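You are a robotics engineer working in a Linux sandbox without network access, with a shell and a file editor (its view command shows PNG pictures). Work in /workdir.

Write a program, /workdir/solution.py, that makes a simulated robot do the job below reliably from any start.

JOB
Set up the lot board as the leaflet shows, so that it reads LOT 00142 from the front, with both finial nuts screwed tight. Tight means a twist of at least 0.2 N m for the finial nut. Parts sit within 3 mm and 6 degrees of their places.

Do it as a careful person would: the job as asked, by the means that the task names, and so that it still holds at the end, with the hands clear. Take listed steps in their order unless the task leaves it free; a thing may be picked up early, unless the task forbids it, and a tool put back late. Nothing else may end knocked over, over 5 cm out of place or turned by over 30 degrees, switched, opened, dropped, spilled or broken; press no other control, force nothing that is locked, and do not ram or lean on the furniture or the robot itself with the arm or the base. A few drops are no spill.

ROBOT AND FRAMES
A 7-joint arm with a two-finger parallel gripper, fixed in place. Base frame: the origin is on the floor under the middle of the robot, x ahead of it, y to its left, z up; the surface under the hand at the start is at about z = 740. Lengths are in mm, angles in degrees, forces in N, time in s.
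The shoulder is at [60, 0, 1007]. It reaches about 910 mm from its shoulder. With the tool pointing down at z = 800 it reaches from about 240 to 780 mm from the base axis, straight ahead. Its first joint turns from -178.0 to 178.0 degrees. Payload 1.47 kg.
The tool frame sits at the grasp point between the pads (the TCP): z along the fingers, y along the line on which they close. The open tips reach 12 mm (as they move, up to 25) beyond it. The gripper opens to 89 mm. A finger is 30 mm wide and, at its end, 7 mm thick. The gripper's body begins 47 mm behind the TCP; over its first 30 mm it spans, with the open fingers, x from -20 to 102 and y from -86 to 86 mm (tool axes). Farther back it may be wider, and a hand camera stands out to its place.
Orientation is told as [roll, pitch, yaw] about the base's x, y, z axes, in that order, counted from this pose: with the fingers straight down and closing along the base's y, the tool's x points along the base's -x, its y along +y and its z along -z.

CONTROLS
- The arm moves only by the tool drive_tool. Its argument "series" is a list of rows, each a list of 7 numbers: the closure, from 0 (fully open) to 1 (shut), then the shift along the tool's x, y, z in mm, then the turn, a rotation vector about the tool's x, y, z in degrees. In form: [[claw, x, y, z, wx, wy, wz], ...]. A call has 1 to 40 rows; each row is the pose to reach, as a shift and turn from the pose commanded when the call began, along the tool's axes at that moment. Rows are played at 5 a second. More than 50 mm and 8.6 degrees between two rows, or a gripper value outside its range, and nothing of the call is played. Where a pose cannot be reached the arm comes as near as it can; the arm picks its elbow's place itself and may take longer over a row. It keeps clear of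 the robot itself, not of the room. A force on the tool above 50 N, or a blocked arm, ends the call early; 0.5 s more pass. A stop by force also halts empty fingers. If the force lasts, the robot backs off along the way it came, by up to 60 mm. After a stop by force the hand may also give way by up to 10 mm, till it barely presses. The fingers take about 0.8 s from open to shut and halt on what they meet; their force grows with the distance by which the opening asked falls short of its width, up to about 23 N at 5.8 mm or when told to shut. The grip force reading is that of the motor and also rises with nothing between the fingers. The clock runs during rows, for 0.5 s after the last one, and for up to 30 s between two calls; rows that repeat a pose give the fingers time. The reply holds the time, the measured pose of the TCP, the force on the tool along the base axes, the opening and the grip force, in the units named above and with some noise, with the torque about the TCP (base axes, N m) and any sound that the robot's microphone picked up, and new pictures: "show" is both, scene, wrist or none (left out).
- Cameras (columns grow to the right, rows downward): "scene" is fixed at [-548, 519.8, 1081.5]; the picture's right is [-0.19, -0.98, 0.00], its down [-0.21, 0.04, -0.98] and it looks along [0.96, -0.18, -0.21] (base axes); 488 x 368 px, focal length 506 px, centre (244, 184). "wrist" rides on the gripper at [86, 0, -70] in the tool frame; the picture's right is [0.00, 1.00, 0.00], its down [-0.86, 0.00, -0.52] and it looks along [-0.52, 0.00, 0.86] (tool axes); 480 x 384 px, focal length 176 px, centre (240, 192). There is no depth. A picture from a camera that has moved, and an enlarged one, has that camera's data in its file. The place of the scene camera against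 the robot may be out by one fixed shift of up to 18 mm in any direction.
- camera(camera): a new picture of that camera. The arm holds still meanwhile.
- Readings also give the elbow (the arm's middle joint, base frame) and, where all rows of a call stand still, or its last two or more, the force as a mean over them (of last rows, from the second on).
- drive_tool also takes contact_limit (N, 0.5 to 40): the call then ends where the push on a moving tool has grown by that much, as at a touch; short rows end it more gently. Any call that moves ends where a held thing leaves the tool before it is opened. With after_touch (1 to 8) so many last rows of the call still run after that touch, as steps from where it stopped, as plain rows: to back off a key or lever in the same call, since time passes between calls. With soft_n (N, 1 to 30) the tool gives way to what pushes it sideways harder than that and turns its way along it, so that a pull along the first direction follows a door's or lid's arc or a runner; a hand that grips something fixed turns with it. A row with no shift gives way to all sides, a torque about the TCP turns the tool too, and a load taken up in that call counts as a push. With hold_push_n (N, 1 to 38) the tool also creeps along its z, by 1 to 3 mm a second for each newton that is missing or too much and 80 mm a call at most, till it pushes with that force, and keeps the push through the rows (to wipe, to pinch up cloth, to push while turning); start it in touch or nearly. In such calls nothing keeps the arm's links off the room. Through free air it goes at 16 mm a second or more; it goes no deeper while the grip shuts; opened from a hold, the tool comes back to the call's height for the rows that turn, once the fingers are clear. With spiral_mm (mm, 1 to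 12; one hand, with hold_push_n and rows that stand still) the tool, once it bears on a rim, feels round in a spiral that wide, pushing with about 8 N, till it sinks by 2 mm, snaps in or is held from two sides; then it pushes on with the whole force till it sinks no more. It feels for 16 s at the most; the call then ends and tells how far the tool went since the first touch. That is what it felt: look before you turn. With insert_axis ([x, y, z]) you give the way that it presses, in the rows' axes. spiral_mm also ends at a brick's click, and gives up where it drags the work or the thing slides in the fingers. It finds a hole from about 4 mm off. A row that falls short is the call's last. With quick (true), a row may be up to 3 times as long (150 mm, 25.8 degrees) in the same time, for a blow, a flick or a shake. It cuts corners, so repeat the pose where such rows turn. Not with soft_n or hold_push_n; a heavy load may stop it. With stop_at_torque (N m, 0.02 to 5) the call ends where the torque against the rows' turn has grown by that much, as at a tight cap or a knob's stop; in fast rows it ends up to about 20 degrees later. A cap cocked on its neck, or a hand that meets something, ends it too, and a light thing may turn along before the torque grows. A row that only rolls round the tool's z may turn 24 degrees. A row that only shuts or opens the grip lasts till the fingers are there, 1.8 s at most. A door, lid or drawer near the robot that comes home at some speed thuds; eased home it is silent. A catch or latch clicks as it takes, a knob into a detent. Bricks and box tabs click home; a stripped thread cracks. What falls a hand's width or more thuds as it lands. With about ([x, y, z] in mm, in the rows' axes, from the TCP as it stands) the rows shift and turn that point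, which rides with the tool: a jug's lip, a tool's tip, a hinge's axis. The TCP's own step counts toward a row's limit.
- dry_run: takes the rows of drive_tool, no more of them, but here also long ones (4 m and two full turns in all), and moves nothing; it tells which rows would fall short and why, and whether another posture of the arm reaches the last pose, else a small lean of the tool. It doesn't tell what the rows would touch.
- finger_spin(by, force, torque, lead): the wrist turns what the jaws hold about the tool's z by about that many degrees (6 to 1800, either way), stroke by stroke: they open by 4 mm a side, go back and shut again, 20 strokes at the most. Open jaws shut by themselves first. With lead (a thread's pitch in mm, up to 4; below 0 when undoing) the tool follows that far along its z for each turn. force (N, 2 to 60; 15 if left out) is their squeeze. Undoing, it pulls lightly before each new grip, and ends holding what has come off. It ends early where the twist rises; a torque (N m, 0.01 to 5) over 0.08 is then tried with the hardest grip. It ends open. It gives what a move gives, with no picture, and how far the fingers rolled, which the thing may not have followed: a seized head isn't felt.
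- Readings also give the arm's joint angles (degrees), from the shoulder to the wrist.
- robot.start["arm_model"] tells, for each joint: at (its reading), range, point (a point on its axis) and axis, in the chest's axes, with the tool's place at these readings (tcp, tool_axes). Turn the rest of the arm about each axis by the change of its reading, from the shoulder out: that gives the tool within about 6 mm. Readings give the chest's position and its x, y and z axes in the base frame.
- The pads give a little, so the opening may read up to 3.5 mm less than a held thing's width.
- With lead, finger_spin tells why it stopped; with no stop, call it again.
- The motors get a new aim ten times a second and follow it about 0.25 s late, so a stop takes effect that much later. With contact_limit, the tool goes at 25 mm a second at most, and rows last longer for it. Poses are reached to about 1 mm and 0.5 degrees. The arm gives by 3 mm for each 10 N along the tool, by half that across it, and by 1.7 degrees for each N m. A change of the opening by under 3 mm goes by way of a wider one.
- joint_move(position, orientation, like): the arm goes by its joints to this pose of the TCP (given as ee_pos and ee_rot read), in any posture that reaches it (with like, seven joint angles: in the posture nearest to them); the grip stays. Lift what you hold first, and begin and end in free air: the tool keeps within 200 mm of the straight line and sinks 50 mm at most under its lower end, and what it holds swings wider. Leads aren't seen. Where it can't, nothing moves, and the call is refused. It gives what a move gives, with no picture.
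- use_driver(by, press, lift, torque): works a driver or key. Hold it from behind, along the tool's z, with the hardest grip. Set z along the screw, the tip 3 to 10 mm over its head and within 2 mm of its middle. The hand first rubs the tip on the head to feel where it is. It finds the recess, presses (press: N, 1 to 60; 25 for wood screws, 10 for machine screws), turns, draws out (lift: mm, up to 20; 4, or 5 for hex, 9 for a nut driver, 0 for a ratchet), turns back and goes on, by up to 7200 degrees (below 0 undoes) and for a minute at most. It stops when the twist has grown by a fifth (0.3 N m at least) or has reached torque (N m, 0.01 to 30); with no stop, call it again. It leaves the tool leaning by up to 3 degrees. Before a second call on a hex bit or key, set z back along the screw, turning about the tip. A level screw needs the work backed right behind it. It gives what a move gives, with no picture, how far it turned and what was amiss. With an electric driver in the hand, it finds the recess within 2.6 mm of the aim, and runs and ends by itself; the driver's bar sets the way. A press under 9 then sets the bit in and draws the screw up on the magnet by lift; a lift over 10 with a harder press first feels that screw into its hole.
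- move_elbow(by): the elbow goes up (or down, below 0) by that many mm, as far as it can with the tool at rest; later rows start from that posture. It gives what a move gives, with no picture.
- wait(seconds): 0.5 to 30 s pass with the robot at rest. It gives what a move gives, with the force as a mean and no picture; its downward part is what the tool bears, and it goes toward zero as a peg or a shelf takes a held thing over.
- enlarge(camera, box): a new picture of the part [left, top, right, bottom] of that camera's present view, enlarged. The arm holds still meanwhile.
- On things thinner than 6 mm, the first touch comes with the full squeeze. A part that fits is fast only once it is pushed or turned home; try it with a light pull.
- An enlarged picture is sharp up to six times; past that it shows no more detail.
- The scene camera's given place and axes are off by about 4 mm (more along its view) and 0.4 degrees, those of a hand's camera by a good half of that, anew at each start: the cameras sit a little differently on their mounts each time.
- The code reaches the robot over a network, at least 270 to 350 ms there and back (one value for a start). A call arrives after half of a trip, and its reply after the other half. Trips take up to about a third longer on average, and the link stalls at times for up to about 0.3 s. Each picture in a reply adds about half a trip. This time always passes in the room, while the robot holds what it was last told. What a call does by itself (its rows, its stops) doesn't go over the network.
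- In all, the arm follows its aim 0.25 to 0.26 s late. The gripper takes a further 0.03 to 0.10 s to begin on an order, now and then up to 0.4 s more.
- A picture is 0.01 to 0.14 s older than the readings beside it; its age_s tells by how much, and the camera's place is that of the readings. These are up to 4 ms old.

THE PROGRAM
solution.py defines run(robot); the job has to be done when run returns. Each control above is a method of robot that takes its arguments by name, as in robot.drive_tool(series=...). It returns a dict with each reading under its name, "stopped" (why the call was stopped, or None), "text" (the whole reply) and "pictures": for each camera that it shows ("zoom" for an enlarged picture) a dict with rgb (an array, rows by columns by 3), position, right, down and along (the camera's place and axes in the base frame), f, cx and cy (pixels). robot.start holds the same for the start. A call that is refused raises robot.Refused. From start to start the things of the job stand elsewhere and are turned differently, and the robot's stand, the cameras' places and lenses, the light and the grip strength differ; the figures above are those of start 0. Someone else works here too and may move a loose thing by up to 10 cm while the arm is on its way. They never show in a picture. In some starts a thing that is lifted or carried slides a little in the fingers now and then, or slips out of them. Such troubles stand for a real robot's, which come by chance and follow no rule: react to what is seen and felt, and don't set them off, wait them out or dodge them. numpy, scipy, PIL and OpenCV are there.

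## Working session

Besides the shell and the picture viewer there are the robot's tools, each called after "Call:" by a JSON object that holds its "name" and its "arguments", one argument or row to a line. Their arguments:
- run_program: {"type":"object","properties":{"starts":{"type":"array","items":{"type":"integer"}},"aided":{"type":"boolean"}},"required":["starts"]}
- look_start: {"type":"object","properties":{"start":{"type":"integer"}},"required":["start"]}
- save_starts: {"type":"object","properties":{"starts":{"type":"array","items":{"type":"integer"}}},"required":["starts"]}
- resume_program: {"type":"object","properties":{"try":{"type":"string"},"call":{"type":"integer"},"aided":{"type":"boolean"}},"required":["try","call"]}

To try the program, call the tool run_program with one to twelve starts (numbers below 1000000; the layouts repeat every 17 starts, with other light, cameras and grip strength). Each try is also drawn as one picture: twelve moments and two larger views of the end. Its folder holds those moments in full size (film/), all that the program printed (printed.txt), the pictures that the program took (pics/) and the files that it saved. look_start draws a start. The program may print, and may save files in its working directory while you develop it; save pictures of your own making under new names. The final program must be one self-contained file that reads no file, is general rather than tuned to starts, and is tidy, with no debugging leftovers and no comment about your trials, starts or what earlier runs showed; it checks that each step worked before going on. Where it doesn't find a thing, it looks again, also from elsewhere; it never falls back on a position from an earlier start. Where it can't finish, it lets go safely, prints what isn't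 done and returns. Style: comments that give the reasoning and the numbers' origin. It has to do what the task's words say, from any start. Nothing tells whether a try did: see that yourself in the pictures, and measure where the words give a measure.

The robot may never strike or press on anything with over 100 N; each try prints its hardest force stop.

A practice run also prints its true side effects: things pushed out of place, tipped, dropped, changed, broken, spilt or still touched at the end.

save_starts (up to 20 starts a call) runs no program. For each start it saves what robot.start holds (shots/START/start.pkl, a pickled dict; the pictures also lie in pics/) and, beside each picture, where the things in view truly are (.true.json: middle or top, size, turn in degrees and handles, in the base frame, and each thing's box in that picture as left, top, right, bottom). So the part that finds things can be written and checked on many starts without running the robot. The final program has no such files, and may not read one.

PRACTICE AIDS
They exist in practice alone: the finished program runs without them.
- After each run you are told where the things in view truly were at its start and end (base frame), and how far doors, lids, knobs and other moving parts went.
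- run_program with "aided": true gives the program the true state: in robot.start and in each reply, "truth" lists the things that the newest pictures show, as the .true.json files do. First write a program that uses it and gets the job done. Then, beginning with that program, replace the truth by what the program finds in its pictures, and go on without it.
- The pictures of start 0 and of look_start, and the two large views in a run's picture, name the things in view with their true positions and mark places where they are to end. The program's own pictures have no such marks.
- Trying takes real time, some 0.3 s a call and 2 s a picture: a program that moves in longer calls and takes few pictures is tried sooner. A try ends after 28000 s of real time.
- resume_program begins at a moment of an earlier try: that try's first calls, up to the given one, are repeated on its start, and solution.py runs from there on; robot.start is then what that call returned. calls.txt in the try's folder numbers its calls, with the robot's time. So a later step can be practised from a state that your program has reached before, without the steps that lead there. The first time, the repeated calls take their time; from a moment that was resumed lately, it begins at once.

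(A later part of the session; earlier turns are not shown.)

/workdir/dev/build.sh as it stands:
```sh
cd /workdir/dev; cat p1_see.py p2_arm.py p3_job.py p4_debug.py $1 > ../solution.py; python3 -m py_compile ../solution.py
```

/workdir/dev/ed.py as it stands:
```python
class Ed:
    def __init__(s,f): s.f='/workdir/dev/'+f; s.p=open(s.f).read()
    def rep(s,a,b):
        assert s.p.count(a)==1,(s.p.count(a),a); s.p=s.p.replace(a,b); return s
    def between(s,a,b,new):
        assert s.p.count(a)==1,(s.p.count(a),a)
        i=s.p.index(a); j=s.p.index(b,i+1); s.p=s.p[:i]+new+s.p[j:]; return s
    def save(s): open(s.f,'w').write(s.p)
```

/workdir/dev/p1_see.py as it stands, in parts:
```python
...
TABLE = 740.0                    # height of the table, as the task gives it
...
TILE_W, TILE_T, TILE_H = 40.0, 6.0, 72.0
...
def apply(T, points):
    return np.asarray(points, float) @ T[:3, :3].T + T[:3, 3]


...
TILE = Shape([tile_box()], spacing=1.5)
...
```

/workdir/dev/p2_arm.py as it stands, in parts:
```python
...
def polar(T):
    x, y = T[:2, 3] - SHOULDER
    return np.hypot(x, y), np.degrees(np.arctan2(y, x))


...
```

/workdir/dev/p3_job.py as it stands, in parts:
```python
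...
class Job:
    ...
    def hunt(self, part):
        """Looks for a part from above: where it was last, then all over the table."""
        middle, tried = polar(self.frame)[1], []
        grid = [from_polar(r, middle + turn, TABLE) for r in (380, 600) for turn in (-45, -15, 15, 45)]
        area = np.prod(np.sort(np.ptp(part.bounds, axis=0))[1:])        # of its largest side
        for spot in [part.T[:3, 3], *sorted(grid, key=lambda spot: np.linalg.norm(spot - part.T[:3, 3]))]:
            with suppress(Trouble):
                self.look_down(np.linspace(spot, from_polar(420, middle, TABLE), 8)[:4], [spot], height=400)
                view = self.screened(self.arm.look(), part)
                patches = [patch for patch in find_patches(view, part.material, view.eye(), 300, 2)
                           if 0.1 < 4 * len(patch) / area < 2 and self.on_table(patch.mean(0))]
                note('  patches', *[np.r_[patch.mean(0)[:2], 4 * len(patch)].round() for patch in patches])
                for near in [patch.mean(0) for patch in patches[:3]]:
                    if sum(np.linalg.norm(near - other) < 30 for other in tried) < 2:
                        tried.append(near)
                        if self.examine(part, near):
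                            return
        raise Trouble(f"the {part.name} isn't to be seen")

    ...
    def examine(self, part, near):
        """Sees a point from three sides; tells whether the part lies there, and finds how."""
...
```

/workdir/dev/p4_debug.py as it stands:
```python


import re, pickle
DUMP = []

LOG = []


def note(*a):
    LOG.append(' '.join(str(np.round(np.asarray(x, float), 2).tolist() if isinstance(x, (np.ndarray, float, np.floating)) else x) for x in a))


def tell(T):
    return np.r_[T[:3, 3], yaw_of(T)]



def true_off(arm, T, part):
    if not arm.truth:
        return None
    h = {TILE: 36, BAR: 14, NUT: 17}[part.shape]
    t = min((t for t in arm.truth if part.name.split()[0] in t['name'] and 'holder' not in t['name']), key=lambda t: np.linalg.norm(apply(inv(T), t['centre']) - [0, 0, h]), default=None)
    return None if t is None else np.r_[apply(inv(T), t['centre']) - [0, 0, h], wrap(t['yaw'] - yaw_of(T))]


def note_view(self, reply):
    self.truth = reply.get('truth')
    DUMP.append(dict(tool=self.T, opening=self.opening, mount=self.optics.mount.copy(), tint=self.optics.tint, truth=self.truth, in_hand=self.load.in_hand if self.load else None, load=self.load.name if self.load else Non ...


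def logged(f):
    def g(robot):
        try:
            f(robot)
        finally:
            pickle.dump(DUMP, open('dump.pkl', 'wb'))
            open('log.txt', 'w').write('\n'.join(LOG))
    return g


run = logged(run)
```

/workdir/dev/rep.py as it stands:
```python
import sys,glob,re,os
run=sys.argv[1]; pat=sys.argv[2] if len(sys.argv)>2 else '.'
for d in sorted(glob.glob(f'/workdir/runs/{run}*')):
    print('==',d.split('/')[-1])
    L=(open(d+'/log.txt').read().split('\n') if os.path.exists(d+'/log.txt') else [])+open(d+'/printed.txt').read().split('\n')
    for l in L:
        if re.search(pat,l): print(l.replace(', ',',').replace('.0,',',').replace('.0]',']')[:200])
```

```bash
cd /workdir; python3 dev/rep.py 047_start87 '.' | grep -v spot | tail -24 | cut -c1-200; python3 dev/rep.py 047_start85 'tip |TROUBLE|STOP|FORCED|HELD|examine|face|DROP|loose|gripped' | cut -c1-200 | head -60 | tail -48
```

```text
  measure tile 2 [411.69,372.56,764,66.4] 0.87 0.0 [4.9,-0.32,0] true [-18.04,-30.05,-8,-13.4]
  patches [435,338,676] [517,144,380]
  loose [431.53,343.53,792.8] [0,-0.01,1] 0.76 0.93
  examine tile 2 [431.53,343.53,792.8] [0,-0.01,1] true [0.66,-0.1,-0.8,-0.62]
  face [0.03,0.17,0.85,0.33]
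  tip -2.23 40.0 leans [15.02,15.02] lying 0.0 roll 77.14 18.22 end [143.64,401.2,790.82,-120] 399.5 [0.26]
  gripped 40.2 [-0.25,0.11,-0.12,-0.14,-0.1,0.21] [0.5,0,-0.6]
  joints [-92.8,-36.3,119.5,109.9,49.5,67.9,40.2] true [0.37,-0.04,-30.9,-0.43]
  joints [-57.3,-23,132.3,126.2,25.1,55.9,-2.2] [0.49,-0.62,-1.25,-0.07,0.1,0.1] 40.2 [0.5,-0.1,0.3]
stand up [-53.6,-17.2,127.8,125.3,19.6,60.5,1.7] 405.53
  patches [205,560,804] [298,168,464]
  loose [201.77,548.54,770.37] [0.99,0.15,0] 0.37 0.26
  loose [201.72,548.58,770.37] [-0.99,0.15,-0] 0.37 0.26
  loose [203.18,549.74,771.09] [-0.97,-0.05,-0.23] 0.3 0.08
  loose [202.16,548.5,769.79] [0.94,-0.15,0.3] 0.28 0.2
  loose [202.1,548.57,769.67] [-0.94,0.15,0.3] 0.25 0.21
  loose [275.65,536.81,783.07] [0,0.01,1] 0.14 0.02
  loose [278.43,566.35,806.19] [-0.22,-0.39,0.89] 0.14 0.27
  loose [279.79,536.29,783.42] [0,0.07,1] 0.13 0.23
  loose [285.71,532.42,790.33] [-0.03,0.03,1] 0.06 0.1
  loose [328.37,149.52,788.4] [0.01,0.01,1] 0.59 0.62
  examine tile 2 [328.37,149.52,788.4] [0.01,0.01,1] true [35.82,7.47,11.28,-11.33]
  face [0.11,0.3,0.12,0.27]
gave up in round 1 the tile 2 has fallen where it can't be gripped
  examine tile 1 [460.17,20.5,743.41] [-0.02,1,-0] true [0.04,-0.41,-0.53,-87.08]
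  face [0.01,0.01,0.35]
  tip 2.79 40.0 leans [30.01,60] lying 0.0 roll -72.66 79.25 end [25.53,464.23,769.87,-165] 412.6 [4.28]
  gripped 39.8 [-0.15,0.57,-0.18,-0.17,-0,-0.47] [0.3,0.5,0.3]
  loose [89.26,480.57,746.31] [-0,1,-0.08] 0.91 0.99
  examine tile 1 [89.26,480.57,746.31] [-0,1,-0.08] true [0.48,-0.28,0.42,179.13]
  face [0.02,0.01,0.35]
  tip -5.94 40.0 leans [45.01,45.01] lying 0.0 roll 73.45 -81.83 end [290.34,575.13,792.79,-30] 594.76 [3.87]
  gripped 40.1 [0.65,-0.12,0.22,-0.12,-0.2,-0.08] [-0.8,0.7,1]
  loose [338.41,546.83,743.77] [-0,1,-0.01] 0.94 0.97
  examine tile 1 [338.41,546.83,743.77] [-0,1,-0.01] true [0.07,-0.77,0.44,-12.35]
  face [0,0.03,0.35]
  tip 0.92 40.0 leans [30.01,60] lying 0.0 roll -82.5 88.24 end [72.46,405.84,805.87,180] 387.72 [5.2]
  gripped 40.0 [1.53,-0.32,0.23,-0.01,0.1,-0.01] [-0.2,0.2,0]
  loose [98,406.58,776] [-0.01,-0,1] 0.8 0.97
  examine tile 1 [98,406.58,776] [-0.01,-0,1] true [0.42,0,-0,179.82]
  face [0.01,0.02,0.3,0.7]
  tip 134.58 40.0 leans [60,30.01] lying -1.0 roll 88.21 105.87 end [453.81,5.96,769.57,75] 303.96 [92.02,100.85]
  gripped 39.8 [0.32,-0,-0.11,-0.29,-0.3,-0.06] [0.1,0,0.2]
  loose [457.49,19.34,743.41] [-0.01,1,0.01] 0.79 0.97
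  examine tile 1 [457.49,19.34,743.41] [-0.01,1,0.01] true [0.39,-0.4,-0.46,44.48]
  face [0.01,0.01,0.35]
  tip 2.32 40.0 leans [30.01,60] lying 0.0 roll -73.29 105.72 end [348.82,515.02,769.88,135] 620.38 [206.78]
  gripped 39.8 [-0.56,0.22,-0.64,0.01,0.1,-0.15] [-0.2,0.2,-0.4]
STOP stopped in row 34: the held thing left the tool; the commanded pose is now the measured one [351.1,514.9,950.4,134.76] 0.3 730.8
DROP 730.8 [351.1,514.9,950.4,134.76]
TROUBLE the tile 1 slipped out of the fingers [351.1,514.9,950.4,134.76] 730.8
  loose [367.23,479.64,743.73] [0.01,1,0] 0.9 0.94
  examine tile 1 [367.23,479.64,743.73] [0.01,1,0] true [0.65,-0.73,-0.19,99.92]
  face [0.35,0,0.02]
  tip 144.16 40.0 leans [0.81,0.81] lying -1.0 roll -88.69 -100.14 end [323.93,562.31,764.95,-15] 545.2 [3.57,6.31]
  gripped 40.0 [0.06,0.54,-0.85,0.1,-0.1,0.14] [0.5,0.1,0.2]
  loose [306.95,568.11,742.93] [0,1,-0] 0.85 1.0
  examine tile 1 [306.95,568.11,742.93] [0,1,-0] true [0.35,0.07,0.88,60.33]
  face [0.35,0.01,0.04]
  tip 1.77 40.0 leans [45.01,45.01] lying 0.0 roll 82.36 -47.33 end [77.21,422.5,786.79,-45] 495.12 [1.52]
  gripped 39.9 [-0.2,0.08,0.79,0.35,-0.1,-0.05] [-0.3,-0.3,0]
  loose [67.33,432.93,741.84] [-0.07,1,-0] 0.8 0.99
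  examine tile 1 [67.33,432.93,741.84] [-0.07,1,-0] true [0.1,1.17,0.27,92.43]
  face [0.08,0.58,0.35]
  tip 82.5 40.0 leans [0.81,0.81] lying 1.0 roll -44.44 47.14 end [348.21,545.28,764.95,-165] 540.79 [3.94,215.81]
  gripped 39.8 [-0.26,-0.21,0.25,0,0,-0.26] [0.1,0.4,-0.1]
STOP stopped in row 8: the held thing left the tool; the commanded pose is now the measured one [348.1,545,879.9,-165] 0.1 946.5
DROP 946.5 [348.1,545,879.9,-165]
TROUBLE the tile 1 slipped out of the fingers [348.1,545,879.9,-165] 946.5
  loose [386.01,538.34,743.12] [-0.02,1,0.05] 0.85 0.65
  examine tile 1 [386.01,538.34,743.12] [-0.02,1,0.05] true [-0.59,-0.17,0.88,-162.2]
  face [0.35,1.16,0.38]
```

```bash
cd /workdir/dev && python3 - <<'E'
from ed import Ed
e=Ed('p3_job.py')
e.rep('''        """Looks for a part from above: where it was last, then all over the table."""
        middle, tried = polar(self.frame)[1], []
''','''        """Looks for a part from above: where it was last, then all over the table."""
        last = apply(part.T, part.bounds.mean(0))
        # A tile that stands may show too little for a patch.
        if part.shape is TILE and last[2] < TABLE + TILE_H and self.examine(part, last * [1, 1, 0] + [0, 0, TABLE]):
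            return
        middle, tried = polar(self.frame)[1], []
''')
e.save()
E
cd ..; sh dev/build.sh
```

```text
(no output)
```

Call:
{"name": "run_program", "arguments": {
  "starts": [140,141,142,143,144,145,146,147,148,149,150,151]
}}

```text
start 140: the program ran to its end; ended at 1007 s after 324 calls; force stops 0; side effects: none; picture: runs/048_start140/film.png
truly, at the start (base frame, mm): lot board frame middle [465.0, 274.0, 809.0], turned -46.0 degrees; number zero tile middle [300.0, 553.0, 782.0], turned -56.0 degrees; number zero tile middle [754.0, -49.0, 782.0], turned -34.0 degrees; number one tile middle [615.0, 46.0, 782.0], turned -34.0 degrees; number four tile middle [269.0, 599.0, 782.0], turned -56.0 degrees; number two tile middle [662.0, 15.0, 782.0], turned -34.0 degrees; header bar middle [388.0, 155.0, 754.0], turned 153.0 degrees; finial nut middle [186.0, 375.0, 757.0], turned 150.0 degrees; finial nut middle [500.0, -49.0, 757.0], turned 170.0 degrees; number seven tile middle [332.0, 506.0, 782.0], turned -56.0 degrees; tile holder middle [300.0, 553.0, 752.0], turned -56.0 degrees
truly, at the end (base frame, mm): lot board frame middle [464.0, 273.0, 809.0], turned -46.0 degrees; number zero tile middle [429.0, 309.0, 800.0], turned -46.0 degrees; number zero tile middle [394.0, 345.0, 800.0], turned -46.0 degrees; number one tile middle [464.0, 273.0, 800.0], turned -46.0 degrees; number four tile middle [499.0, 237.0, 800.0], turned -46.0 degrees; number two tile middle [534.0, 202.0, 800.0], turned -46.0 degrees; header bar middle [465.0, 273.0, 852.0], turned -46.0 degrees; finial nut middle [365.0, 375.0, 883.0], turned -41.0 degrees; finial nut middle [564.0, 172.0, 883.0], turned -73.0 degrees
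Done: the board reads LOT 00142, and both finial nuts are tight.

start 141: the program ran to its end; ended at 987 s after 311 calls; force stops 0; side effects: none; picture: runs/048_start141/film.png
truly, at the start (base frame, mm): lot board frame middle [419.0, 316.0, 809.0], turned 141.0 degrees; number zero tile middle [206.0, 569.0, 782.0], turned -25.0 degrees; number zero tile middle [738.0, 41.0, 782.0], turned -35.0 degrees; number one tile middle [601.0, 139.0, 782.0], turned -35.0 degrees; number four tile middle [155.0, 592.0, 782.0], turned -25.0 degrees; number two tile middle [647.0, 106.0, 782.0], turned -35.0 degrees; header bar middle [544.0, 377.0, 754.0], turned -45.0 degrees; finial nut middle [347.0, 220.0, 757.0], turned -157.0 degrees; finial nut middle [479.0, 106.0, 757.0], turned -156.0 degrees; number seven tile middle [256.0, 545.0, 782.0], turned -25.0 degrees; tile holder middle [206.0, 569.0, 752.0], turned -25.0 degrees
truly, at the end (base frame, mm): lot board frame middle [418.0, 316.0, 809.0], turned 141.0 degrees; number zero tile middle [457.0, 284.0, 800.0], turned 141.0 degrees; number zero tile middle [496.0, 253.0, 800.0], turned 141.0 degrees; number one tile middle [418.0, 316.0, 800.0], turned 141.0 degrees; number four tile middle [379.0, 347.0, 800.0], turned 141.0 degrees; number two tile middle [341.0, 378.0, 800.0], turned 141.0 degrees; header bar middle [418.0, 316.0, 852.0], turned 141.0 degrees; finial nut middle [308.0, 405.0, 883.0], turned 164.0 degrees; finial nut middle [528.0, 226.0, 883.0], turned -45.0 degrees
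Done: the board reads LOT 00142, and both finial nuts are tight.

start 142: the program ran to its end; ended at 966 s after 299 calls; force stops 0; side effects: none; picture: runs/048_start142/film.png
truly, at the start (base frame, mm): lot board frame middle [427.0, -126.0, 809.0], turned -93.0 degrees; number zero tile middle [459.0, 162.0, 782.0], turned -72.0 degrees; number zero tile middle [479.0, -551.0, 782.0], turned -114.0 degrees; number one tile middle [548.0, -397.0, 782.0], turned -114.0 degrees; number four tile middle [442.0, 216.0, 782.0], turned -72.0 degrees; number two tile middle [525.0, -448.0, 782.0], turned -114.0 degrees; header bar middle [264.0, -286.0, 754.0], turned -98.0 degrees; finial nut middle [321.0, 51.0, 757.0], turned 93.0 degrees; finial nut middle [357.0, -402.0, 757.0], turned 60.0 degrees; number nine tile middle [502.0, -500.0, 782.0], turned -114.0 degrees; tile holder middle [514.0, -474.0, 752.0], turned -114.0 degrees; leaflet middle [703.0, -167.0, 873.0], turned -90.0 degrees
truly, at the end (base frame, mm): lot board frame middle [427.0, -126.0, 809.0], turned -93.0 degrees; number zero tile middle [429.0, -75.0, 800.0], turned -93.0 degrees; number one tile middle [427.0, -126.0, 800.0], turned -93.0 degrees; number four tile middle [424.0, -175.0, 800.0], turned -93.0 degrees; number two tile middle [421.0, -225.0, 800.0], turned -93.0 degrees; header bar middle [426.0, -126.0, 852.0], turned -93.0 degrees; finial nut middle [435.0, 16.0, 883.0], turned -45.0 degrees; finial nut middle [419.0, -268.0, 883.0], turned -166.0 degrees
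Done: the board reads LOT 00142, and both finial nuts are tight.

start 143: the program ran to its end; ended at 1059 s after 356 calls; force stops 0; side effects: none; picture: runs/048_start143/film.png
truly, at the start (base frame, mm): lot board frame middle [334.0, 440.0, 809.0], turned -58.0 degrees; number zero tile middle [65.0, 629.0, 782.0], turned -13.0 degrees; number zero tile middle [537.0, 93.0, 782.0], turned -55.0 degrees; number one tile middle [439.0, 229.0, 782.0], turned -55.0 degrees; number four tile middle [11.0, 642.0, 782.0], turned -13.0 degrees; number two tile middle [472.0, 184.0, 782.0], turned -55.0 degrees; header bar middle [207.0, 403.0, 754.0], turned 133.0 degrees; finial nut middle [-1.0, 466.0, 757.0], turned -65.0 degrees; finial nut middle [337.0, 221.0, 757.0], turned 43.0 degrees; number seven tile middle [120.0, 616.0, 782.0], turned -13.0 degrees; leaflet middle [549.0, 521.0, 873.0], turned -41.0 degrees
truly, at the end (base frame, mm): lot board frame middle [334.0, 440.0, 809.0], turned -59.0 degrees; number zero tile middle [308.0, 483.0, 800.0], turned -58.0 degrees; number zero tile middle [281.0, 526.0, 800.0], turned -59.0 degrees; number one tile middle [333.0, 440.0, 800.0], turned -58.0 degrees; number four tile middle [360.0, 397.0, 800.0], turned -59.0 degrees; number two tile middle [386.0, 355.0, 800.0], turned -59.0 degrees; header bar middle [334.0, 441.0, 852.0], turned -59.0 degrees; finial nut middle [260.0, 561.0, 883.0], turned 122.0 degrees; finial nut middle [408.0, 319.0, 883.0], turned 134.0 degrees
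Trying again: the arm fell short of a pose.
Done: the board reads LOT 00142, and both finial nuts are tight.

start 144: the program ran to its end; ended at 1026 s after 337 calls; force stops 0; side effects: none; picture: runs/048_start144/film.png
truly, at the start (base frame, mm): lot board frame middle [506.0, -123.0, 809.0], turned -89.0 degrees; number zero tile middle [469.0, 187.0, 782.0], turned -85.0 degrees; number zero tile middle [536.0, -525.0, 782.0], turned -69.0 degrees; number one tile middle [475.0, -369.0, 782.0], turned -69.0 degrees; number four tile middle [464.0, 243.0, 782.0], turned -85.0 degrees; number two tile middle [496.0, -421.0, 782.0], turned -69.0 degrees; header bar middle [383.0, -63.0, 754.0], turned 96.0 degrees; finial nut middle [329.0, 124.0, 757.0], turned -179.0 degrees; finial nut middle [290.0, -249.0, 757.0], turned -173.0 degrees; number seven tile middle [474.0, 131.0, 782.0], turned -85.0 degrees; tile holder middle [469.0, 187.0, 752.0], turned -85.0 degrees; gooseneck spout middle [594.0, 520.0, 823.0], turned -90.0 degrees
truly, at the end (base frame, mm): lot board frame middle [505.0, -123.0, 809.0], turned -89.0 degrees; number zero tile middle [504.0, -73.0, 800.0], turned -89.0 degrees; number zero tile middle [504.0, -23.0, 800.0], turned -89.0 degrees; number one tile middle [505.0, -123.0, 800.0], turned -89.0 degrees; number four tile middle [506.0, -174.0, 800.0], turned -89.0 degrees; number two tile middle [507.0, -223.0, 800.0], turned -89.0 degrees; header bar middle [506.0, -124.0, 852.0], turned -89.0 degrees; finial nut middle [503.0, 19.0, 883.0], turned 32.0 degrees; finial nut middle [508.0, -265.0, 883.0], turned -53.0 degrees
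Done: the board reads LOT 00142, and both finial nuts are tight.

start 145: the program ran to its end; ended at 1220 s after 409 calls; force stops 0; side effects: none; picture: runs/048_start145/film.png
truly, at the start (base frame, mm): lot board frame middle [457.0, 414.0, 809.0], turned -41.0 degrees; number zero tile middle [193.0, 584.0, 782.0], turned -42.0 degrees; number zero tile middle [694.0, 100.0, 782.0], turned -64.0 degrees; number one tile middle [620.0, 251.0, 782.0], turned -64.0 degrees; number four tile middle [151.0, 622.0, 782.0], turned -42.0 degrees; number two tile middle [645.0, 200.0, 782.0], turned -64.0 degrees; header bar middle [341.0, 268.0, 754.0], turned -39.0 degrees; finial nut middle [246.0, 442.0, 757.0], turned 154.0 degrees; finial nut middle [489.0, 113.0, 757.0], turned 61.0 degrees; number nine tile middle [670.0, 150.0, 782.0], turned -64.0 degrees
truly, at the end (base frame, mm): lot board frame middle [457.0, 414.0, 809.0], turned -41.0 degrees; number zero tile middle [418.0, 447.0, 800.0], turned -41.0 degrees; number zero tile middle [381.0, 479.0, 800.0], turned -41.0 degrees; number one tile middle [457.0, 414.0, 800.0], turned -41.0 degrees; number four tile middle [495.0, 382.0, 800.0], turned -41.0 degrees; number two tile middle [533.0, 350.0, 800.0], turned -41.0 degrees; header bar middle [457.0, 415.0, 852.0], turned -40.0 degrees; finial nut middle [349.0, 507.0, 883.0], turned -41.0 degrees; finial nut middle [565.0, 322.0, 883.0], turned 170.0 degrees
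Trying again: the tile 0 isn't where it was.
Trying again: the tile 0 isn't where it was.
Trying again: the tile 0 isn't where it was.
Trying again: the tile 0 isn't where it was.
Trying again: the finial nut slipped out of the fingers.
Done: the board reads LOT 00142, and both finial nuts are tight.

start 146: the program ran to its end; ended at 1056 s after 330 calls; force stops 0; side effects: none; picture: runs/048_start146/film.png
truly, at the start (base frame, mm): lot board frame middle [345.0, 434.0, 809.0], turned -61.0 degrees; number zero tile middle [110.0, 660.0, 782.0], turned -69.0 degrees; number zero tile middle [631.0, 111.0, 782.0], turned -68.0 degrees; number one tile middle [569.0, 267.0, 782.0], turned -68.0 degrees; number four tile middle [90.0, 713.0, 782.0], turned -69.0 degrees; number two tile middle [590.0, 215.0, 782.0], turned -68.0 degrees; header bar middle [247.0, 329.0, 754.0], turned 138.0 degrees; finial nut middle [87.0, 539.0, 757.0], turned -12.0 degrees; finial nut middle [437.0, 167.0, 757.0], turned 157.0 degrees; number seven tile middle [130.0, 608.0, 782.0], turned -69.0 degrees; tile holder middle [110.0, 660.0, 752.0], turned -69.0 degrees
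truly, at the end (base frame, mm): lot board frame middle [345.0, 434.0, 809.0], turned -62.0 degrees; number zero tile middle [321.0, 478.0, 800.0], turned -62.0 degrees; number zero tile middle [297.0, 522.0, 800.0], turned -62.0 degrees; number one tile middle [345.0, 434.0, 800.0], turned -62.0 degrees; number four tile middle [369.0, 390.0, 800.0], turned -62.0 degrees; number two tile middle [393.0, 346.0, 800.0], turned -62.0 degrees; header bar middle [345.0, 434.0, 852.0], turned -62.0 degrees; finial nut middle [277.0, 559.0, 883.0], turned 61.0 degrees; finial nut middle [412.0, 309.0, 883.0], turned -133.0 degrees
Done: the board reads LOT 00142, and both finial nuts are tight.

start 147: the program ran to its end; ended at 1000 s after 324 calls; force stops 0; side effects: none; picture: runs/048_start147/film.png
truly, at the start (base frame, mm): lot board frame middle [370.0, 463.0, 809.0], turned -51.0 degrees; number zero tile middle [94.0, 663.0, 782.0], turned -29.0 degrees; number zero tile middle [662.0, 171.0, 782.0], turned -39.0 degrees; number one tile middle [532.0, 278.0, 782.0], turned -39.0 degrees; number four tile middle [45.0, 690.0, 782.0], turned -29.0 degrees; number two tile middle [575.0, 242.0, 782.0], turned -39.0 degrees; header bar middle [283.0, 366.0, 754.0], turned 125.0 degrees; finial nut middle [149.0, 387.0, 757.0], turned 91.0 degrees; finial nut middle [379.0, 169.0, 757.0], turned -154.0 degrees; number seven tile middle [143.0, 636.0, 782.0], turned -29.0 degrees; tile holder middle [94.0, 663.0, 752.0], turned -29.0 degrees
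truly, at the end (base frame, mm): lot board frame middle [370.0, 462.0, 809.0], turned -51.0 degrees; number zero tile middle [339.0, 501.0, 800.0], turned -51.0 degrees; number zero tile middle [307.0, 540.0, 800.0], turned -51.0 degrees; number one tile middle [370.0, 463.0, 800.0], turned -51.0 degrees; number four tile middle [401.0, 424.0, 800.0], turned -51.0 degrees; number two tile middle [432.0, 385.0, 800.0], turned -51.0 degrees; header bar middle [370.0, 462.0, 852.0], turned -51.0 degrees; finial nut middle [281.0, 573.0, 883.0], turned -48.0 degrees; finial nut middle [459.0, 352.0, 883.0], turned -69.0 degrees
Done: the board reads LOT 00142, and both finial nuts are tight.

start 148: the program ran to its end; ended at 1165 s after 417 calls; force stops 0; side effects: none; picture: runs/048_start148/film.png
truly, at the start (base frame, mm): lot board frame middle [408.0, 355.0, 809.0], turned -41.0 degrees; number zero tile middle [225.0, 579.0, 782.0], turned -35.0 degrees; number zero tile middle [690.0, 94.0, 782.0], turned -50.0 degrees; number one tile middle [582.0, 222.0, 782.0], turned -50.0 degrees; number four tile middle [179.0, 611.0, 782.0], turned -35.0 degrees; number two tile middle [618.0, 179.0, 782.0], turned -50.0 degrees; header bar middle [387.0, 216.0, 754.0], turned -43.0 degrees; finial nut middle [156.0, 458.0, 757.0], turned 59.0 degrees; finial nut middle [587.0, 102.0, 757.0], turned 132.0 degrees; number seven tile middle [271.0, 547.0, 782.0], turned -35.0 degrees; tile holder middle [225.0, 579.0, 752.0], turned -35.0 degrees; leaflet middle [652.0, 429.0, 873.0], turned -29.0 degrees
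truly, at the end (base frame, mm): lot board frame middle [407.0, 354.0, 809.0], turned -41.0 degrees; number zero tile middle [370.0, 387.0, 800.0], turned -41.0 degrees; number zero tile middle [332.0, 420.0, 800.0], turned -41.0 degrees; number one tile middle [407.0, 354.0, 800.0], turned -41.0 degrees; number four tile middle [445.0, 321.0, 800.0], turned -41.0 degrees; number two tile middle [483.0, 288.0, 800.0], turned -41.0 degrees; header bar middle [407.0, 355.0, 852.0], turned -42.0 degrees; finial nut middle [301.0, 448.0, 883.0], turned -72.0 degrees; finial nut middle [514.0, 261.0, 883.0], turned 18.0 degrees
Trying again: the header bar slipped out of the fingers.
Trying again: the finial nut has slid till it hangs by its ball.
Done: the board reads LOT 00142, and both finial nuts are tight.

start 149: the program ran to its end; ended at 967 s after 320 calls; force stops 0; side effects: none; picture: runs/048_start149/film.png
truly, at the start (base frame, mm): lot board frame middle [444.0, 278.0, 809.0], turned 147.0 degrees; number zero tile middle [270.0, 548.0, 782.0], turned -33.0 degrees; number zero tile middle [711.0, -67.0, 782.0], turned -64.0 degrees; number one tile middle [636.0, 83.0, 782.0], turned -64.0 degrees; number four tile middle [223.0, 579.0, 782.0], turned -33.0 degrees; number two tile middle [661.0, 33.0, 782.0], turned -64.0 degrees; header bar middle [370.0, 119.0, 754.0], turned -40.0 degrees; finial nut middle [193.0, 320.0, 757.0], turned -129.0 degrees; finial nut middle [513.0, -41.0, 757.0], turned 109.0 degrees; number seven tile middle [317.0, 517.0, 782.0], turned -33.0 degrees; tile holder middle [270.0, 548.0, 752.0], turned -33.0 degrees; leaflet middle [590.0, 411.0, 873.0], turned -46.0 degrees
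truly, at the end (base frame, mm): lot board frame middle [444.0, 277.0, 809.0], turned 147.0 degrees; header bar middle [444.0, 278.0, 852.0], turned 147.0 degrees; finial nut middle [324.0, 354.0, 883.0], turned 108.0 degrees; finial nut middle [563.0, 200.0, 883.0], turned -119.0 degrees
Done: the board reads LOT 00142, and both finial nuts are tight.

start 150: the program ran to its end; ended at 940 s after 302 calls; force stops 0; side effects: none; picture: runs/048_start150/film.png
truly, at the start (base frame, mm): lot board frame middle [408.0, 433.0, 809.0], turned -52.0 degrees; number zero tile middle [200.0, 628.0, 782.0], turned -62.0 degrees; number zero tile middle [692.0, 107.0, 782.0], turned -65.0 degrees; number one tile middle [621.0, 259.0, 782.0], turned -65.0 degrees; number four tile middle [174.0, 677.0, 782.0], turned -62.0 degrees; number two tile middle [644.0, 209.0, 782.0], turned -65.0 degrees; header bar middle [347.0, 322.0, 754.0], turned 129.0 degrees; finial nut middle [148.0, 522.0, 757.0], turned 111.0 degrees; finial nut middle [476.0, 140.0, 757.0], turned 62.0 degrees; number nine tile middle [668.0, 158.0, 782.0], turned -65.0 degrees; tile holder middle [656.0, 183.0, 752.0], turned -65.0 degrees
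truly, at the end (base frame, mm): lot board frame middle [408.0, 433.0, 809.0], turned -52.0 degrees; number zero tile middle [377.0, 471.0, 800.0], turned -52.0 degrees; number zero tile middle [347.0, 511.0, 800.0], turned -52.0 degrees; number one tile middle [408.0, 432.0, 800.0], turned -52.0 degrees; number four tile middle [439.0, 394.0, 800.0], turned -52.0 degrees; number two tile middle [469.0, 355.0, 800.0], turned -52.0 degrees; header bar middle [408.0, 433.0, 852.0], turned -52.0 degrees; finial nut middle [320.0, 545.0, 883.0], turned -119.0 degrees; finial nut middle [496.0, 321.0, 883.0], turned 161.0 degrees
Done: the board reads LOT 00142, and both finial nuts are tight.

start 151: the program ran to its end; ended at 480 s after 224 calls; force stops 0; side effects: none; picture: runs/048_start151/film.png
truly, at the start (base frame, mm): lot board frame middle [440.0, 326.0, 809.0], turned -36.0 degrees; number zero tile middle [179.0, 481.0, 782.0], turned -28.0 degrees; number zero tile middle [727.0, -2.0, 782.0], turned -37.0 degrees; number one tile middle [593.0, 100.0, 782.0], turned -37.0 degrees; number four tile middle [129.0, 507.0, 782.0], turned -28.0 degrees; number two tile middle [637.0, 66.0, 782.0], turned -37.0 degrees; header bar middle [334.0, 209.0, 754.0], turned -62.0 degrees; finial nut middle [138.0, 321.0, 757.0], turned 149.0 degrees; finial nut middle [447.0, 31.0, 757.0], turned 165.0 degrees; number nine tile middle [682.0, 32.0, 782.0], turned -37.0 degrees; tile holder middle [660.0, 49.0, 752.0], turned -37.0 degrees
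truly, at the end (base frame, mm): lot board frame middle [440.0, 326.0, 809.0], turned -36.0 degrees; number zero tile middle [179.0, 481.0, 782.0], turned -28.0 degrees; number zero tile middle [383.0, 406.0, 776.0], turned -118.0 degrees; number one tile middle [593.0, 100.0, 782.0], turned -37.0 degrees; number four tile middle [129.0, 507.0, 782.0], turned -28.0 degrees; number two tile middle [637.0, 66.0, 782.0], turned -37.0 degrees; header bar middle [334.0, 209.0, 754.0], turned -62.0 degrees; finial nut middle [138.0, 321.0, 757.0], turned 149.0 degrees; finial nut middle [447.0, 31.0, 757.0], turned 165.0 degrees
Trying again: the tile 0 slipped out of the fingers.
Trying again: the tile 0 wasn't between the fingers.
Trying again: the tile 0 isn't where it was.
Trying again: the tile 0 was in the fingers' way.
Trying again: the tile 0 was in the fingers' way.
Stopped: the tile 0 has fallen where it can't be gripped. Not done: tile 0 in slot 1, tile 0 in slot 2, tile 1 in slot 3, tile 4 in slot 4, tile 2 in slot 5, reading the number, the header bar, the left finial nut, the right finial nut.
```

```bash
cd /workdir; python3 dev/rep.py 048_start151 '.' | grep -v 'spot' | tail -n +4| cut -c1-200; echo; python3 dev/rep.py 048_start145 '.' | sed -n 1,32p | cut -c1-200; python3 dev/rep.py 048_start143 'SHORT|TROUBLE|stand up|joint angles|fell' | cut -c1-400
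```

```text
holders ([664,48,740,142],4,[('0',-85),('9',-30),('2',26),('1',83)]) ([183,485,740,152],3,[('7',-57),('0',0),('4',57)])
calibrate 0 [440.15,326.03,740,-35.96] 0.84 [-1.57,2.16,1.33,-0.23,-0.02,0.06] 0.61 4
 holder [659.53,49.77,740,142.41] 0.74 [('0',-86),('9',-29),('2',27),('1',83)]
ink 0.28 False
  grip tile 0 53.71 -1.0 27.7 27.33 roll -142.26 -91.07
  measure tile 0 [727.2,-1.69,746,-37.59] 1.0 1.0 [-0.98,0.5,-0] true None
  last look 0.99 [-0.54,-0.25]
  gripped 6.3 [0.04,-0.12,-1.09,0.2,0,0.01] [-0.5,-1,0.3]
STOP stopped in row 20: the held thing left the tool; the commanded pose is now the measured one [424,364,969.9,-36.1] 0.0 115.5
DROP 115.5 [424,364,969.9,-36.1]
TROUBLE the tile 0 slipped out of the fingers [424,364,969.9,-36.1] 115.5
  measure tile 0 [399.99,354.75,764,-35.96] 0.84 0.19 [0.62,-0.33,0] true None
  measure tile 0 [440.55,325.63,764,-35.96] 0.85 0.02 [0.55,-0.09,0] true None
  patches [340,358,3992] [379,420,664] [623,324,548]
  loose [350.03,436.93,802.19] [-0,0,1] 0.36 0.7
  loose [348.8,441.76,791.37] [0.01,0.01,1] 0.3 0.84
  loose [345.91,441.2,775.23] [-0,0.01,1] 0.3 0.93
  loose [347.59,442.38,781.49] [0.03,0,1] 0.29 0.88
  loose [367.28,377.34,741.15] [-0.13,0.99,0.05] 0.24 0.0
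  loose [367.08,376.78,741.48] [0.1,0.99,-0] 0.23 0.24
  loose [364.97,377.96,742.39] [0.01,1,0.04] 0.22 0.26
  loose [365.06,377.95,742.89] [-0.04,1,-0.03] 0.22 0.2
  loose [365.81,377.67,740.96] [0.12,0.99,-0.11] 0.2 0.0
  loose [386.47,344.46,790.31] [0.02,0,1] 0.57 0.63
  examine tile 0 [386.47,344.46,790.31] [0.02,0,1] true None
  face [0.39,0.46]
  tip 293.45 40.0 leans [0.81,0.81] lying 0.0 roll -8.04 3.09 end [141.89,388.19,819.25,-105] 326.16 [0.03]
  gripped 0.0 [0.06,-0.26,0.36,0.2,0.3,-0.23] [-0.2,0.1,-0.8]
TROUBLE the tile 0 wasn't between the fingers [379.3,334.9,833.1,-125.4] 171.6
  measure tile 0 [399.84,355.14,764,-35.96] 0.84 0.73 [0.28,-0.11,0] true None
  face [-0.07,0.11,0.4,0.37]
  grip tile 0 76.5 -1.0 1.93 99.52 roll 82.22 -91.91
  measure tile 0 [400.28,355.46,764,144.04] 0.84 0.0 [-0.17,-0.52,-0] true None
TROUBLE the tile 0 isn't where it was [350.9,390.8,949.9,144.16] 191.7
  measure tile 0 [395.78,358.45,764,-35.96] 0.84 0.04 [-4.96,0.19,0] true None
  loose [391.25,406.78,762.26] [-0.97,0.22,-0.14] 0.42 0.81
  loose [390.58,405.27,771.55] [0.79,0.36,0.5] 0.39 0.0
  loose [389.77,405.71,771.61] [0.82,0.36,0.46] 0.39 0.0
  loose [390.94,405.85,767.02] [-0.84,-0.36,0.41] 0.38 0.04
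  loose [389.26,404.79,762.1] [-0.98,-0.17,0.07] 0.29 0.79
  loose [465.96,352.34,800.51] [0.01,-0.02,1] 0.2 0.8
  loose [470.44,350.4,789.23] [0.02,-0.02,1] 0.12 0.62
  loose [464.63,355.68,781.17] [0.01,-0,1] 0.07 0.58
  loose [466.31,349.96,778.96] [-0,-0,1] 0.07 0.5
  patches [330,370,2512] [621,326,860] [380,414,664]
  loose [375.41,417.63,775.48] [-0.2,-0.33,-0.92] 0.43 0.2
  loose [370.73,419.95,802.76] [-0.03,0.03,1] 0.37 0.62
  loose [374.93,419.44,779.68] [0.15,-0.39,0.91] 0.36 0.15
  loose [376.16,422.71,775.63] [-0.25,0.44,0.86] 0.36 0.22
  loose [376.53,422.73,775.45] [-0.24,0.44,0.86] 0.35 0.22
  loose [376.43,422.2,776.32] [-0.24,0.44,0.86] 0.33 0.22
  loose [373.37,414.56,785.62] [-0.01,0.01,1] 0.27 0.51
  loose [370.27,413.68,785.44] [0.01,-0.01,1] 0.25 0.01
  loose [373.11,413.2,765.56] [-0.02,0.02,1] 0.22 0.78
  loose [686.98,291.36,785.69] [-0.06,0.01,1] 0.39 0.8
  loose [689.25,296.63,797.14] [-0,0.03,1] 0.38 0.92
  loose [617.35,323.85,802.2] [-0.67,0.74,0] 0.22 0.31
  loose [615.18,327.03,802.71] [-0.14,0.99,-0.08] 0.22 0.29
  loose [617.38,323.78,802.18] [-0.67,0.74,0] 0.21 0.31
  loose [614.41,321.2,806.47] [0.44,0.9,-0] 0.2 0.57
  loose [616.08,322.66,803.59] [0.01,1,0] 0.18 0.23
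  loose [684.16,296.66,776.04] [0.01,-0.07,1] 0.15 1.0
  loose [687.26,291.09,780.56] [-0.06,-0.07,1] 0.08 1.0
  loose [369.94,409.71,776.09] [0.01,-0.01,1] 0.43 0.32
  loose [379.32,408.75,787.94] [-0.81,0.07,0.58] 0.35 0.28
  loose [379.3,408.76,787.95] [0.81,-0.07,0.58] 0.34 0.28
  loose [379.5,408.52,788.06] [0.81,-0.07,0.59] 0.33 0.28
  loose [379.33,408.94,787.78] [-0.81,0.07,0.58] 0.33 0.28
  loose [379.43,408.64,788.11] [-0.81,0.07,0.59] 0.33 0.28
  loose [363.91,416.84,788.66] [-0.05,-0.01,1] 0.32 0.29
  loose [374.87,405.41,780.68] [0,-0,1] 0.3 0.32
  loose [407.88,402.13,797.91] [0.01,-0.03,1] 0.29 0.37
  patches [401,420,624]
  loose [391.05,410.81,783.66] [0.01,-0.01,1] 0.47 0.61
  loose [392.12,407.07,775.59] [0,-0.02,1] 0.46 0.61
  loose [390.47,413.55,789.08] [0,-0.01,1] 0.41 0.57
  loose [386.02,403.88,786.29] [-0.75,0.09,0.65] 0.32 0.07
  loose [385.92,403.95,786.52] [-0.75,0.09,0.65] 0.31 0.08
  loose [397.63,412.51,800.3] [0,-0,1] 0.31 0.47
  loose [385.93,403.96,786.49] [0.75,-0.09,0.65] 0.31 0.08
  loose [385.99,404.03,786.61] [-0.75,0.09,0.65] 0.3 0.09
  loose [386.01,403.94,786.61] [-0.76,0.09,0.65] 0.3 0.08
  patches [602,355,1436] [382,391,584]
  loose [663.14,334.18,800.28] [-0.05,0.02,1] 0.45 0.95
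  loose [598.44,349.78,810.33] [-0.8,-0.6,-0] 0.37 0.66
  loose [598.49,349.7,810.33] [0.8,0.6,0] 0.37 0.66
  loose [598.56,349.58,810.33] [0.8,0.6,-0] 0.35 0.66
  loose [598.53,349.65,810.32] [-0.8,0.6,-0] 0.34 0.66
  loose [667.2,321.21,785.45] [-0.02,0.12,0.99] 0.29 0.97
  loose [671.96,321,782.79] [-0,0.01,1] 0.23 0.99
  loose [601.37,349.54,806.09] [0.73,0.69,0.04] 0.2 0.51
  loose [663.27,327.6,786.66] [0.04,-0.05,1] 0.0 1.0
  loose [391.9,407.9,770.09] [-0.91,0.3,0.29] 0.47 0.93
  loose [391.58,407.89,771.19] [0.91,-0.3,0.29] 0.45 0.93
  loose [393.88,405.46,767.79] [0.93,0.35,-0.09] 0.43 0.68
  loose [392.05,407.41,771.99] [-0.92,0.3,0.24] 0.42 0.87
  loose [393.74,405.72,765.62] [-0.93,0.36,0.1] 0.4 0.67
  loose [441.11,386.07,799.42] [0.04,0.04,1] 0.21 0.99
  loose [454.07,378.8,779.91] [0.02,-0.01,1] 0.18 0.56
  loose [453.08,379.4,783.38] [-0.03,0,1] 0.18 0.61
  loose [441.03,384.58,801.88] [-0.12,0.02,0.99] 0.16 0.76
  patches
  patches [441,287,1852] [446,344,1792] [639,299,1440]
  loose [451.82,378.42,793.49] [0.04,0.03,1] 0.39 0.89
  loose [454.68,376.04,800.84] [-0.01,0.03,1] 0.38 0.67
  loose [453.45,377.92,796.22] [-0,0.02,1] 0.32 0.81
  loose [443.78,382.48,783.66] [0.03,0.04,1] 0.19 0.9
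  loose [392.64,360.53,731.71] [-0.1,0.98,-0.2] 0.19 0.12
  loose [393.56,360.94,727.12] [-0.07,0.99,-0.08] 0.16 0.24
  loose [393.46,360.46,734.41] [-0.04,0.99,-0.11] 0.16 0.14
  loose [395.85,361.62,729.03] [0.21,0.97,-0.08] 0.14 0.1
  loose [395.76,361.56,728.55] [-0.18,0.98,0.09] 0.11 0.1
  loose [400.82,401.13,760.97] [-0.05,0.18,0.98] 0.55 0.92
  examine tile 0 [400.82,401.13,760.97] [-0.05,0.18,0.98] true None
  face [0.22,0.17,0.13,-0]
  tip -5.65 40.0 leans [15.25,25.18] lying 0.0 roll -5.54 35.09 end [531.52,42,821.68,150] 496.48 [0.72]
TROUBLE the tile 0 was in the fingers' way [409.3,410.5,813,-124.63] 343.4
  loose [392.56,405.1,775.08] [0.01,-0.01,1] 0.38 0.62
  loose [379.26,408.69,787.54] [-0.77,-0.03,0.63] 0.36 0.04
  loose [386.36,411.57,780.75] [-0,-0.01,1] 0.35 0.59
  loose [379.2,408.48,787.74] [-0.77,-0.05,0.64] 0.35 0.04
  loose [378.99,408.36,787.73] [0.77,0.06,0.64] 0.34 0.05
  loose [379.09,408.46,787.9] [-0.77,0.05,-0.64] 0.34 0.05
  loose [379.08,408.47,787.86] [-0.77,-0.05,0.64] 0.33 0.05
  loose [392.76,408,788.97] [-0.01,0,1] 0.28 0.5
  loose [388.24,413.04,800.42] [-0.01,0.01,1] 0.27 0.34
  patches [330,367,3452] [639,299,1136] [382,416,684]
  loose [388.07,389.92,774.75] [-0.59,-0.18,0.78] 0.52 0.09
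  loose [387.1,393.19,781.94] [0.54,0.19,0.82] 0.49 0.11
  loose [385.49,388.87,778.85] [0.58,0.02,0.81] 0.47 0.12
  loose [385.5,388.85,778.78] [-0.58,-0.02,0.81] 0.46 0.12
  loose [399.46,329.12,792.48] [0.02,-0,1] 0.43 1.0
  loose [383.41,386.98,779.95] [-0.59,0.08,0.8] 0.41 0.11
  loose [402.28,326.91,800.89] [0.02,0.01,1] 0.31 0.99
  loose [406.35,324.72,777.42] [-0,-0,1] 0.24 0.91
  loose [401.48,328.66,800.56] [-0.02,0.03,1] 0.21 1.0
  loose [591.85,370.47,780.05] [0.03,-0.02,1] 0.4 0.83
  loose [587.28,377.63,778.1] [0,-0.02,1] 0.4 0.85
  loose [591.8,366.97,801.77] [0.02,-0.02,1] 0.39 0.83
  loose [586.7,376.12,787.31] [0.02,-0.01,1] 0.33 0.83
  loose [634.66,303.25,798.19] [0.24,0.97,-0.01] 0.26 0.02
  loose [634.58,303.37,798.2] [-0.24,0.97,0] 0.26 0.02
  loose [634.69,303.21,798.17] [0.24,0.97,-0.01] 0.25 0.02
  loose [634.61,303.35,798.15] [-0.24,0.97,0.01] 0.25 0.02
  loose [634.74,303.15,798.16] [-0.24,0.97,0.01] 0.25 0.02
  loose [390.92,394.48,774.69] [0.01,-0,1] 0.41 0.39
  loose [379.51,408.55,788.37] [-0.79,0.07,0.6] 0.38 0.28
  loose [379.57,408.51,788.52] [-0.79,0.07,0.6] 0.38 0.28
  loose [379.46,408.61,788.23] [-0.79,0.07,0.61] 0.37 0.28
  loose [361.61,414.46,781.56] [-0.01,-0,1] 0.37 0.29
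  loose [379.49,408.5,788.39] [-0.79,0.07,0.61] 0.37 0.28
  loose [379.51,408.49,788.33] [0.79,-0.07,0.61] 0.37 0.28
  loose [365.2,415.94,789.98] [-0.03,-0.02,1] 0.36 0.3
  loose [414.19,416.92,746.76] [-0.07,-0.1,0.99] 0.11 0.04
  patches [616,334,1792] [380,393,600]
  loose [667.7,332.35,800.75] [-0.03,-0.04,1] 0.37 0.86
  loose [619.39,327.98,791.5] [-0.04,0.99,-0.13] 0.3 0.24
  loose [664.48,338.35,784.95] [-0.08,-0.02,1] 0.3 0.99
  loose [619.35,328.13,791.4] [-0.04,0.99,-0.12] 0.3 0.25
  loose [619.17,327.92,792.04] [0.05,0.99,0.13] 0.29 0.24
  loose [619.23,327.86,791.98] [-0.04,0.99,-0.13] 0.29 0.24
  loose [619.25,327.82,792] [0.04,0.99,0.13] 0.28 0.24
  loose [679.18,310.36,779.63] [0.06,0.01,1] 0.19 1.0
  loose [687.41,284.74,777.6] [0.02,0.04,1] 0.09 1.0
  loose [390.15,408.9,770.36] [-0.96,0.2,0.18] 0.42 0.79
  loose [394.25,404.67,767.37] [0.76,0.59,0.26] 0.4 0.34
  loose [391.07,407.55,770.02] [-0.94,0.35,0.04] 0.38 0.75
  loose [389.32,399.82,764.63] [0.93,0.34,0.11] 0.26 0.24
  loose [391.38,401.02,779.02] [-0.87,0.02,0.49] 0.24 0.6
  loose [456.1,375.82,800.98] [-0,0.01,1] 0.1 0.92
  loose [454.96,374.37,784.62] [-0.01,0.03,1] 0.09 0.8
  loose [454,375.46,787.69] [-0,0.03,1] 0.08 0.81
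  loose [460.89,370.88,792.1] [0.02,0.03,1] 0.08 0.79
  patches [394,424,616]
  loose [415.87,362.99,791.51] [-0.01,0,1] 0.59 0.52
  examine tile 0 [415.87,362.99,791.51] [-0.01,0,1] true None
  face [0.45,0.39]
  tip 35.31 40.0 leans [30.01,30.01] lying 0.0 roll -8.07 74.87 end [552.12,-1.15,792.07,105] 464.17 [2.58]
TROUBLE the tile 0 was in the fingers' way [430.9,382.9,817.2,-125.85] 460.2
  measure tile 0 [403.53,352.75,764,-35.96] 0.84 0.7 [4.67,0.13,0] true None
  face [-0.04,0.15,0.15,0.15]
Trying again: the tile 0 slipped out of the fingers.
Trying again: the tile 0 wasn't between the fingers.
Trying again: the tile 0 isn't where it was.
Trying again: the tile 0 was in the fingers' way.
Trying again: the tile 0 was in the fingers' way.
Stopped: the tile 0 has fallen where it can't be gripped. Not done: tile 0 in slot 1,tile 0 in slot 2,tile 1 in slot 3,tile 4 in slot 4,tile 2 in slot 5,reading the number,the header bar,the left fini

== 048_start145
survey 4 frame [457.1,412.49,740,-40.62] bar [339.51,266.82,740,141.17] nuts [245.42,439.17,740,-0] [485.42,112.17,740,-0] leaflet [557.42,490.17,740,-45]
walls (np.float64(-135.0),537)
holders ([655,173,740,116],4,[('0',-84),('9',-27),('2',28),('1',83)]) ([193,582,740,138],3,[('7',-55),('4',57)])
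calibrate 0 [456.67,414.46,740,-40.55] 0.79 [-0.18,0.18,0.6,0.19,-0.02,-0.17] 0.66 8
 holder [656.88,174.95,740,116.22] 0.68 [('0',-83),('9',-28),('2',29),('1',84)]
ink 0.23 False
  grip tile 0 52.5 -1.0 2.12 53.1 roll -107.21 -83.22
  measure tile 0 [694.13,100.07,746,-63.78] 1.0 0.97 [0.64,0.33,0] true None
  last look 1.0 [0.18,-0.06]
  gripped 5.9 [0.27,-0.01,-1.6,-0.1,-0.2,0.22] [-0.6,-0.1,0]
  frame [456.78,414.08,740,-40.58] 0.7 [0.33,-0.21,-0.03]
  true None
  aim False [[0.11,-0.29],[0.33,-0.03]]
  lowered 22.9 [[0.03,-0.05],[-0.02,-0.11]] [0,0.7,0.2] [0.03,0.07,-0.02]
  pressed -0.2 [-0.3,-0.5,0.6]
 holder [657.13,175.05,740,116.28] 0.65 [('9',-29),('2',28),('1',84)]
 holder [193.19,584.02,740,137.9] 0.67 [('7',-56),('7',0),('4',56)]
found again tile holder
found again tile holder
 holder [192.27,584.47,740,137.98] 0.73 [('7',-57),('0',0),('4',56)]
ink 0.26 False
  grip tile 0 52.5 -1.0 1.65 95.23 roll -60.73 -88.19
  measure tile 0 [192.44,584.55,746,-42.02] 1.0 0.0 [0.07,0.17,-0] true None
TROUBLE the tile 0 isn't where it was [236.1,544.4,949.8,-42] 179.5
found again tile holder
found again tile holder
 holder [192.11,584.55,740,137.97] 0.69 [('7',-57),('0',0),('4',56)]
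ink 0.26 False
  grip tile 0 52.5 -1.0 1.65 95.4 roll -60.71 -88.19
  measure tile 0 [192.26,584.53,746,-42.03] 1.0 0.0 [0.13,0.09,-0] true None
TROUBLE the tile 0 isn't where it was [237.1,544.6,949.9,-42.23] 208.7
== 048_start143
SHORT time_s: 114.5
joint angles: [175.1,-54.8,-88.7,94.3,-55,88.1,-33.4]
TROUBLE the arm fell short of a pose [371.7,452.7,966.8,-57.3] 114.5
stand up [175.1,-54.8,-88.7,94.3,-55,88.1,-33.4] 514.64
SHORT time_s: 115.7
joint angles: [175.3,-50.8,-87.7,90.5,-51.2,90.7,-35.3]
stand up [36.1,63.3,84.6,78.5,-48.1,80.1,-55.6] 566.73
stand up [-54.8,-41,110.4,70.5,20.4,87.7,75.8] 592.75
Trying again: the arm fell short of a pose.
```

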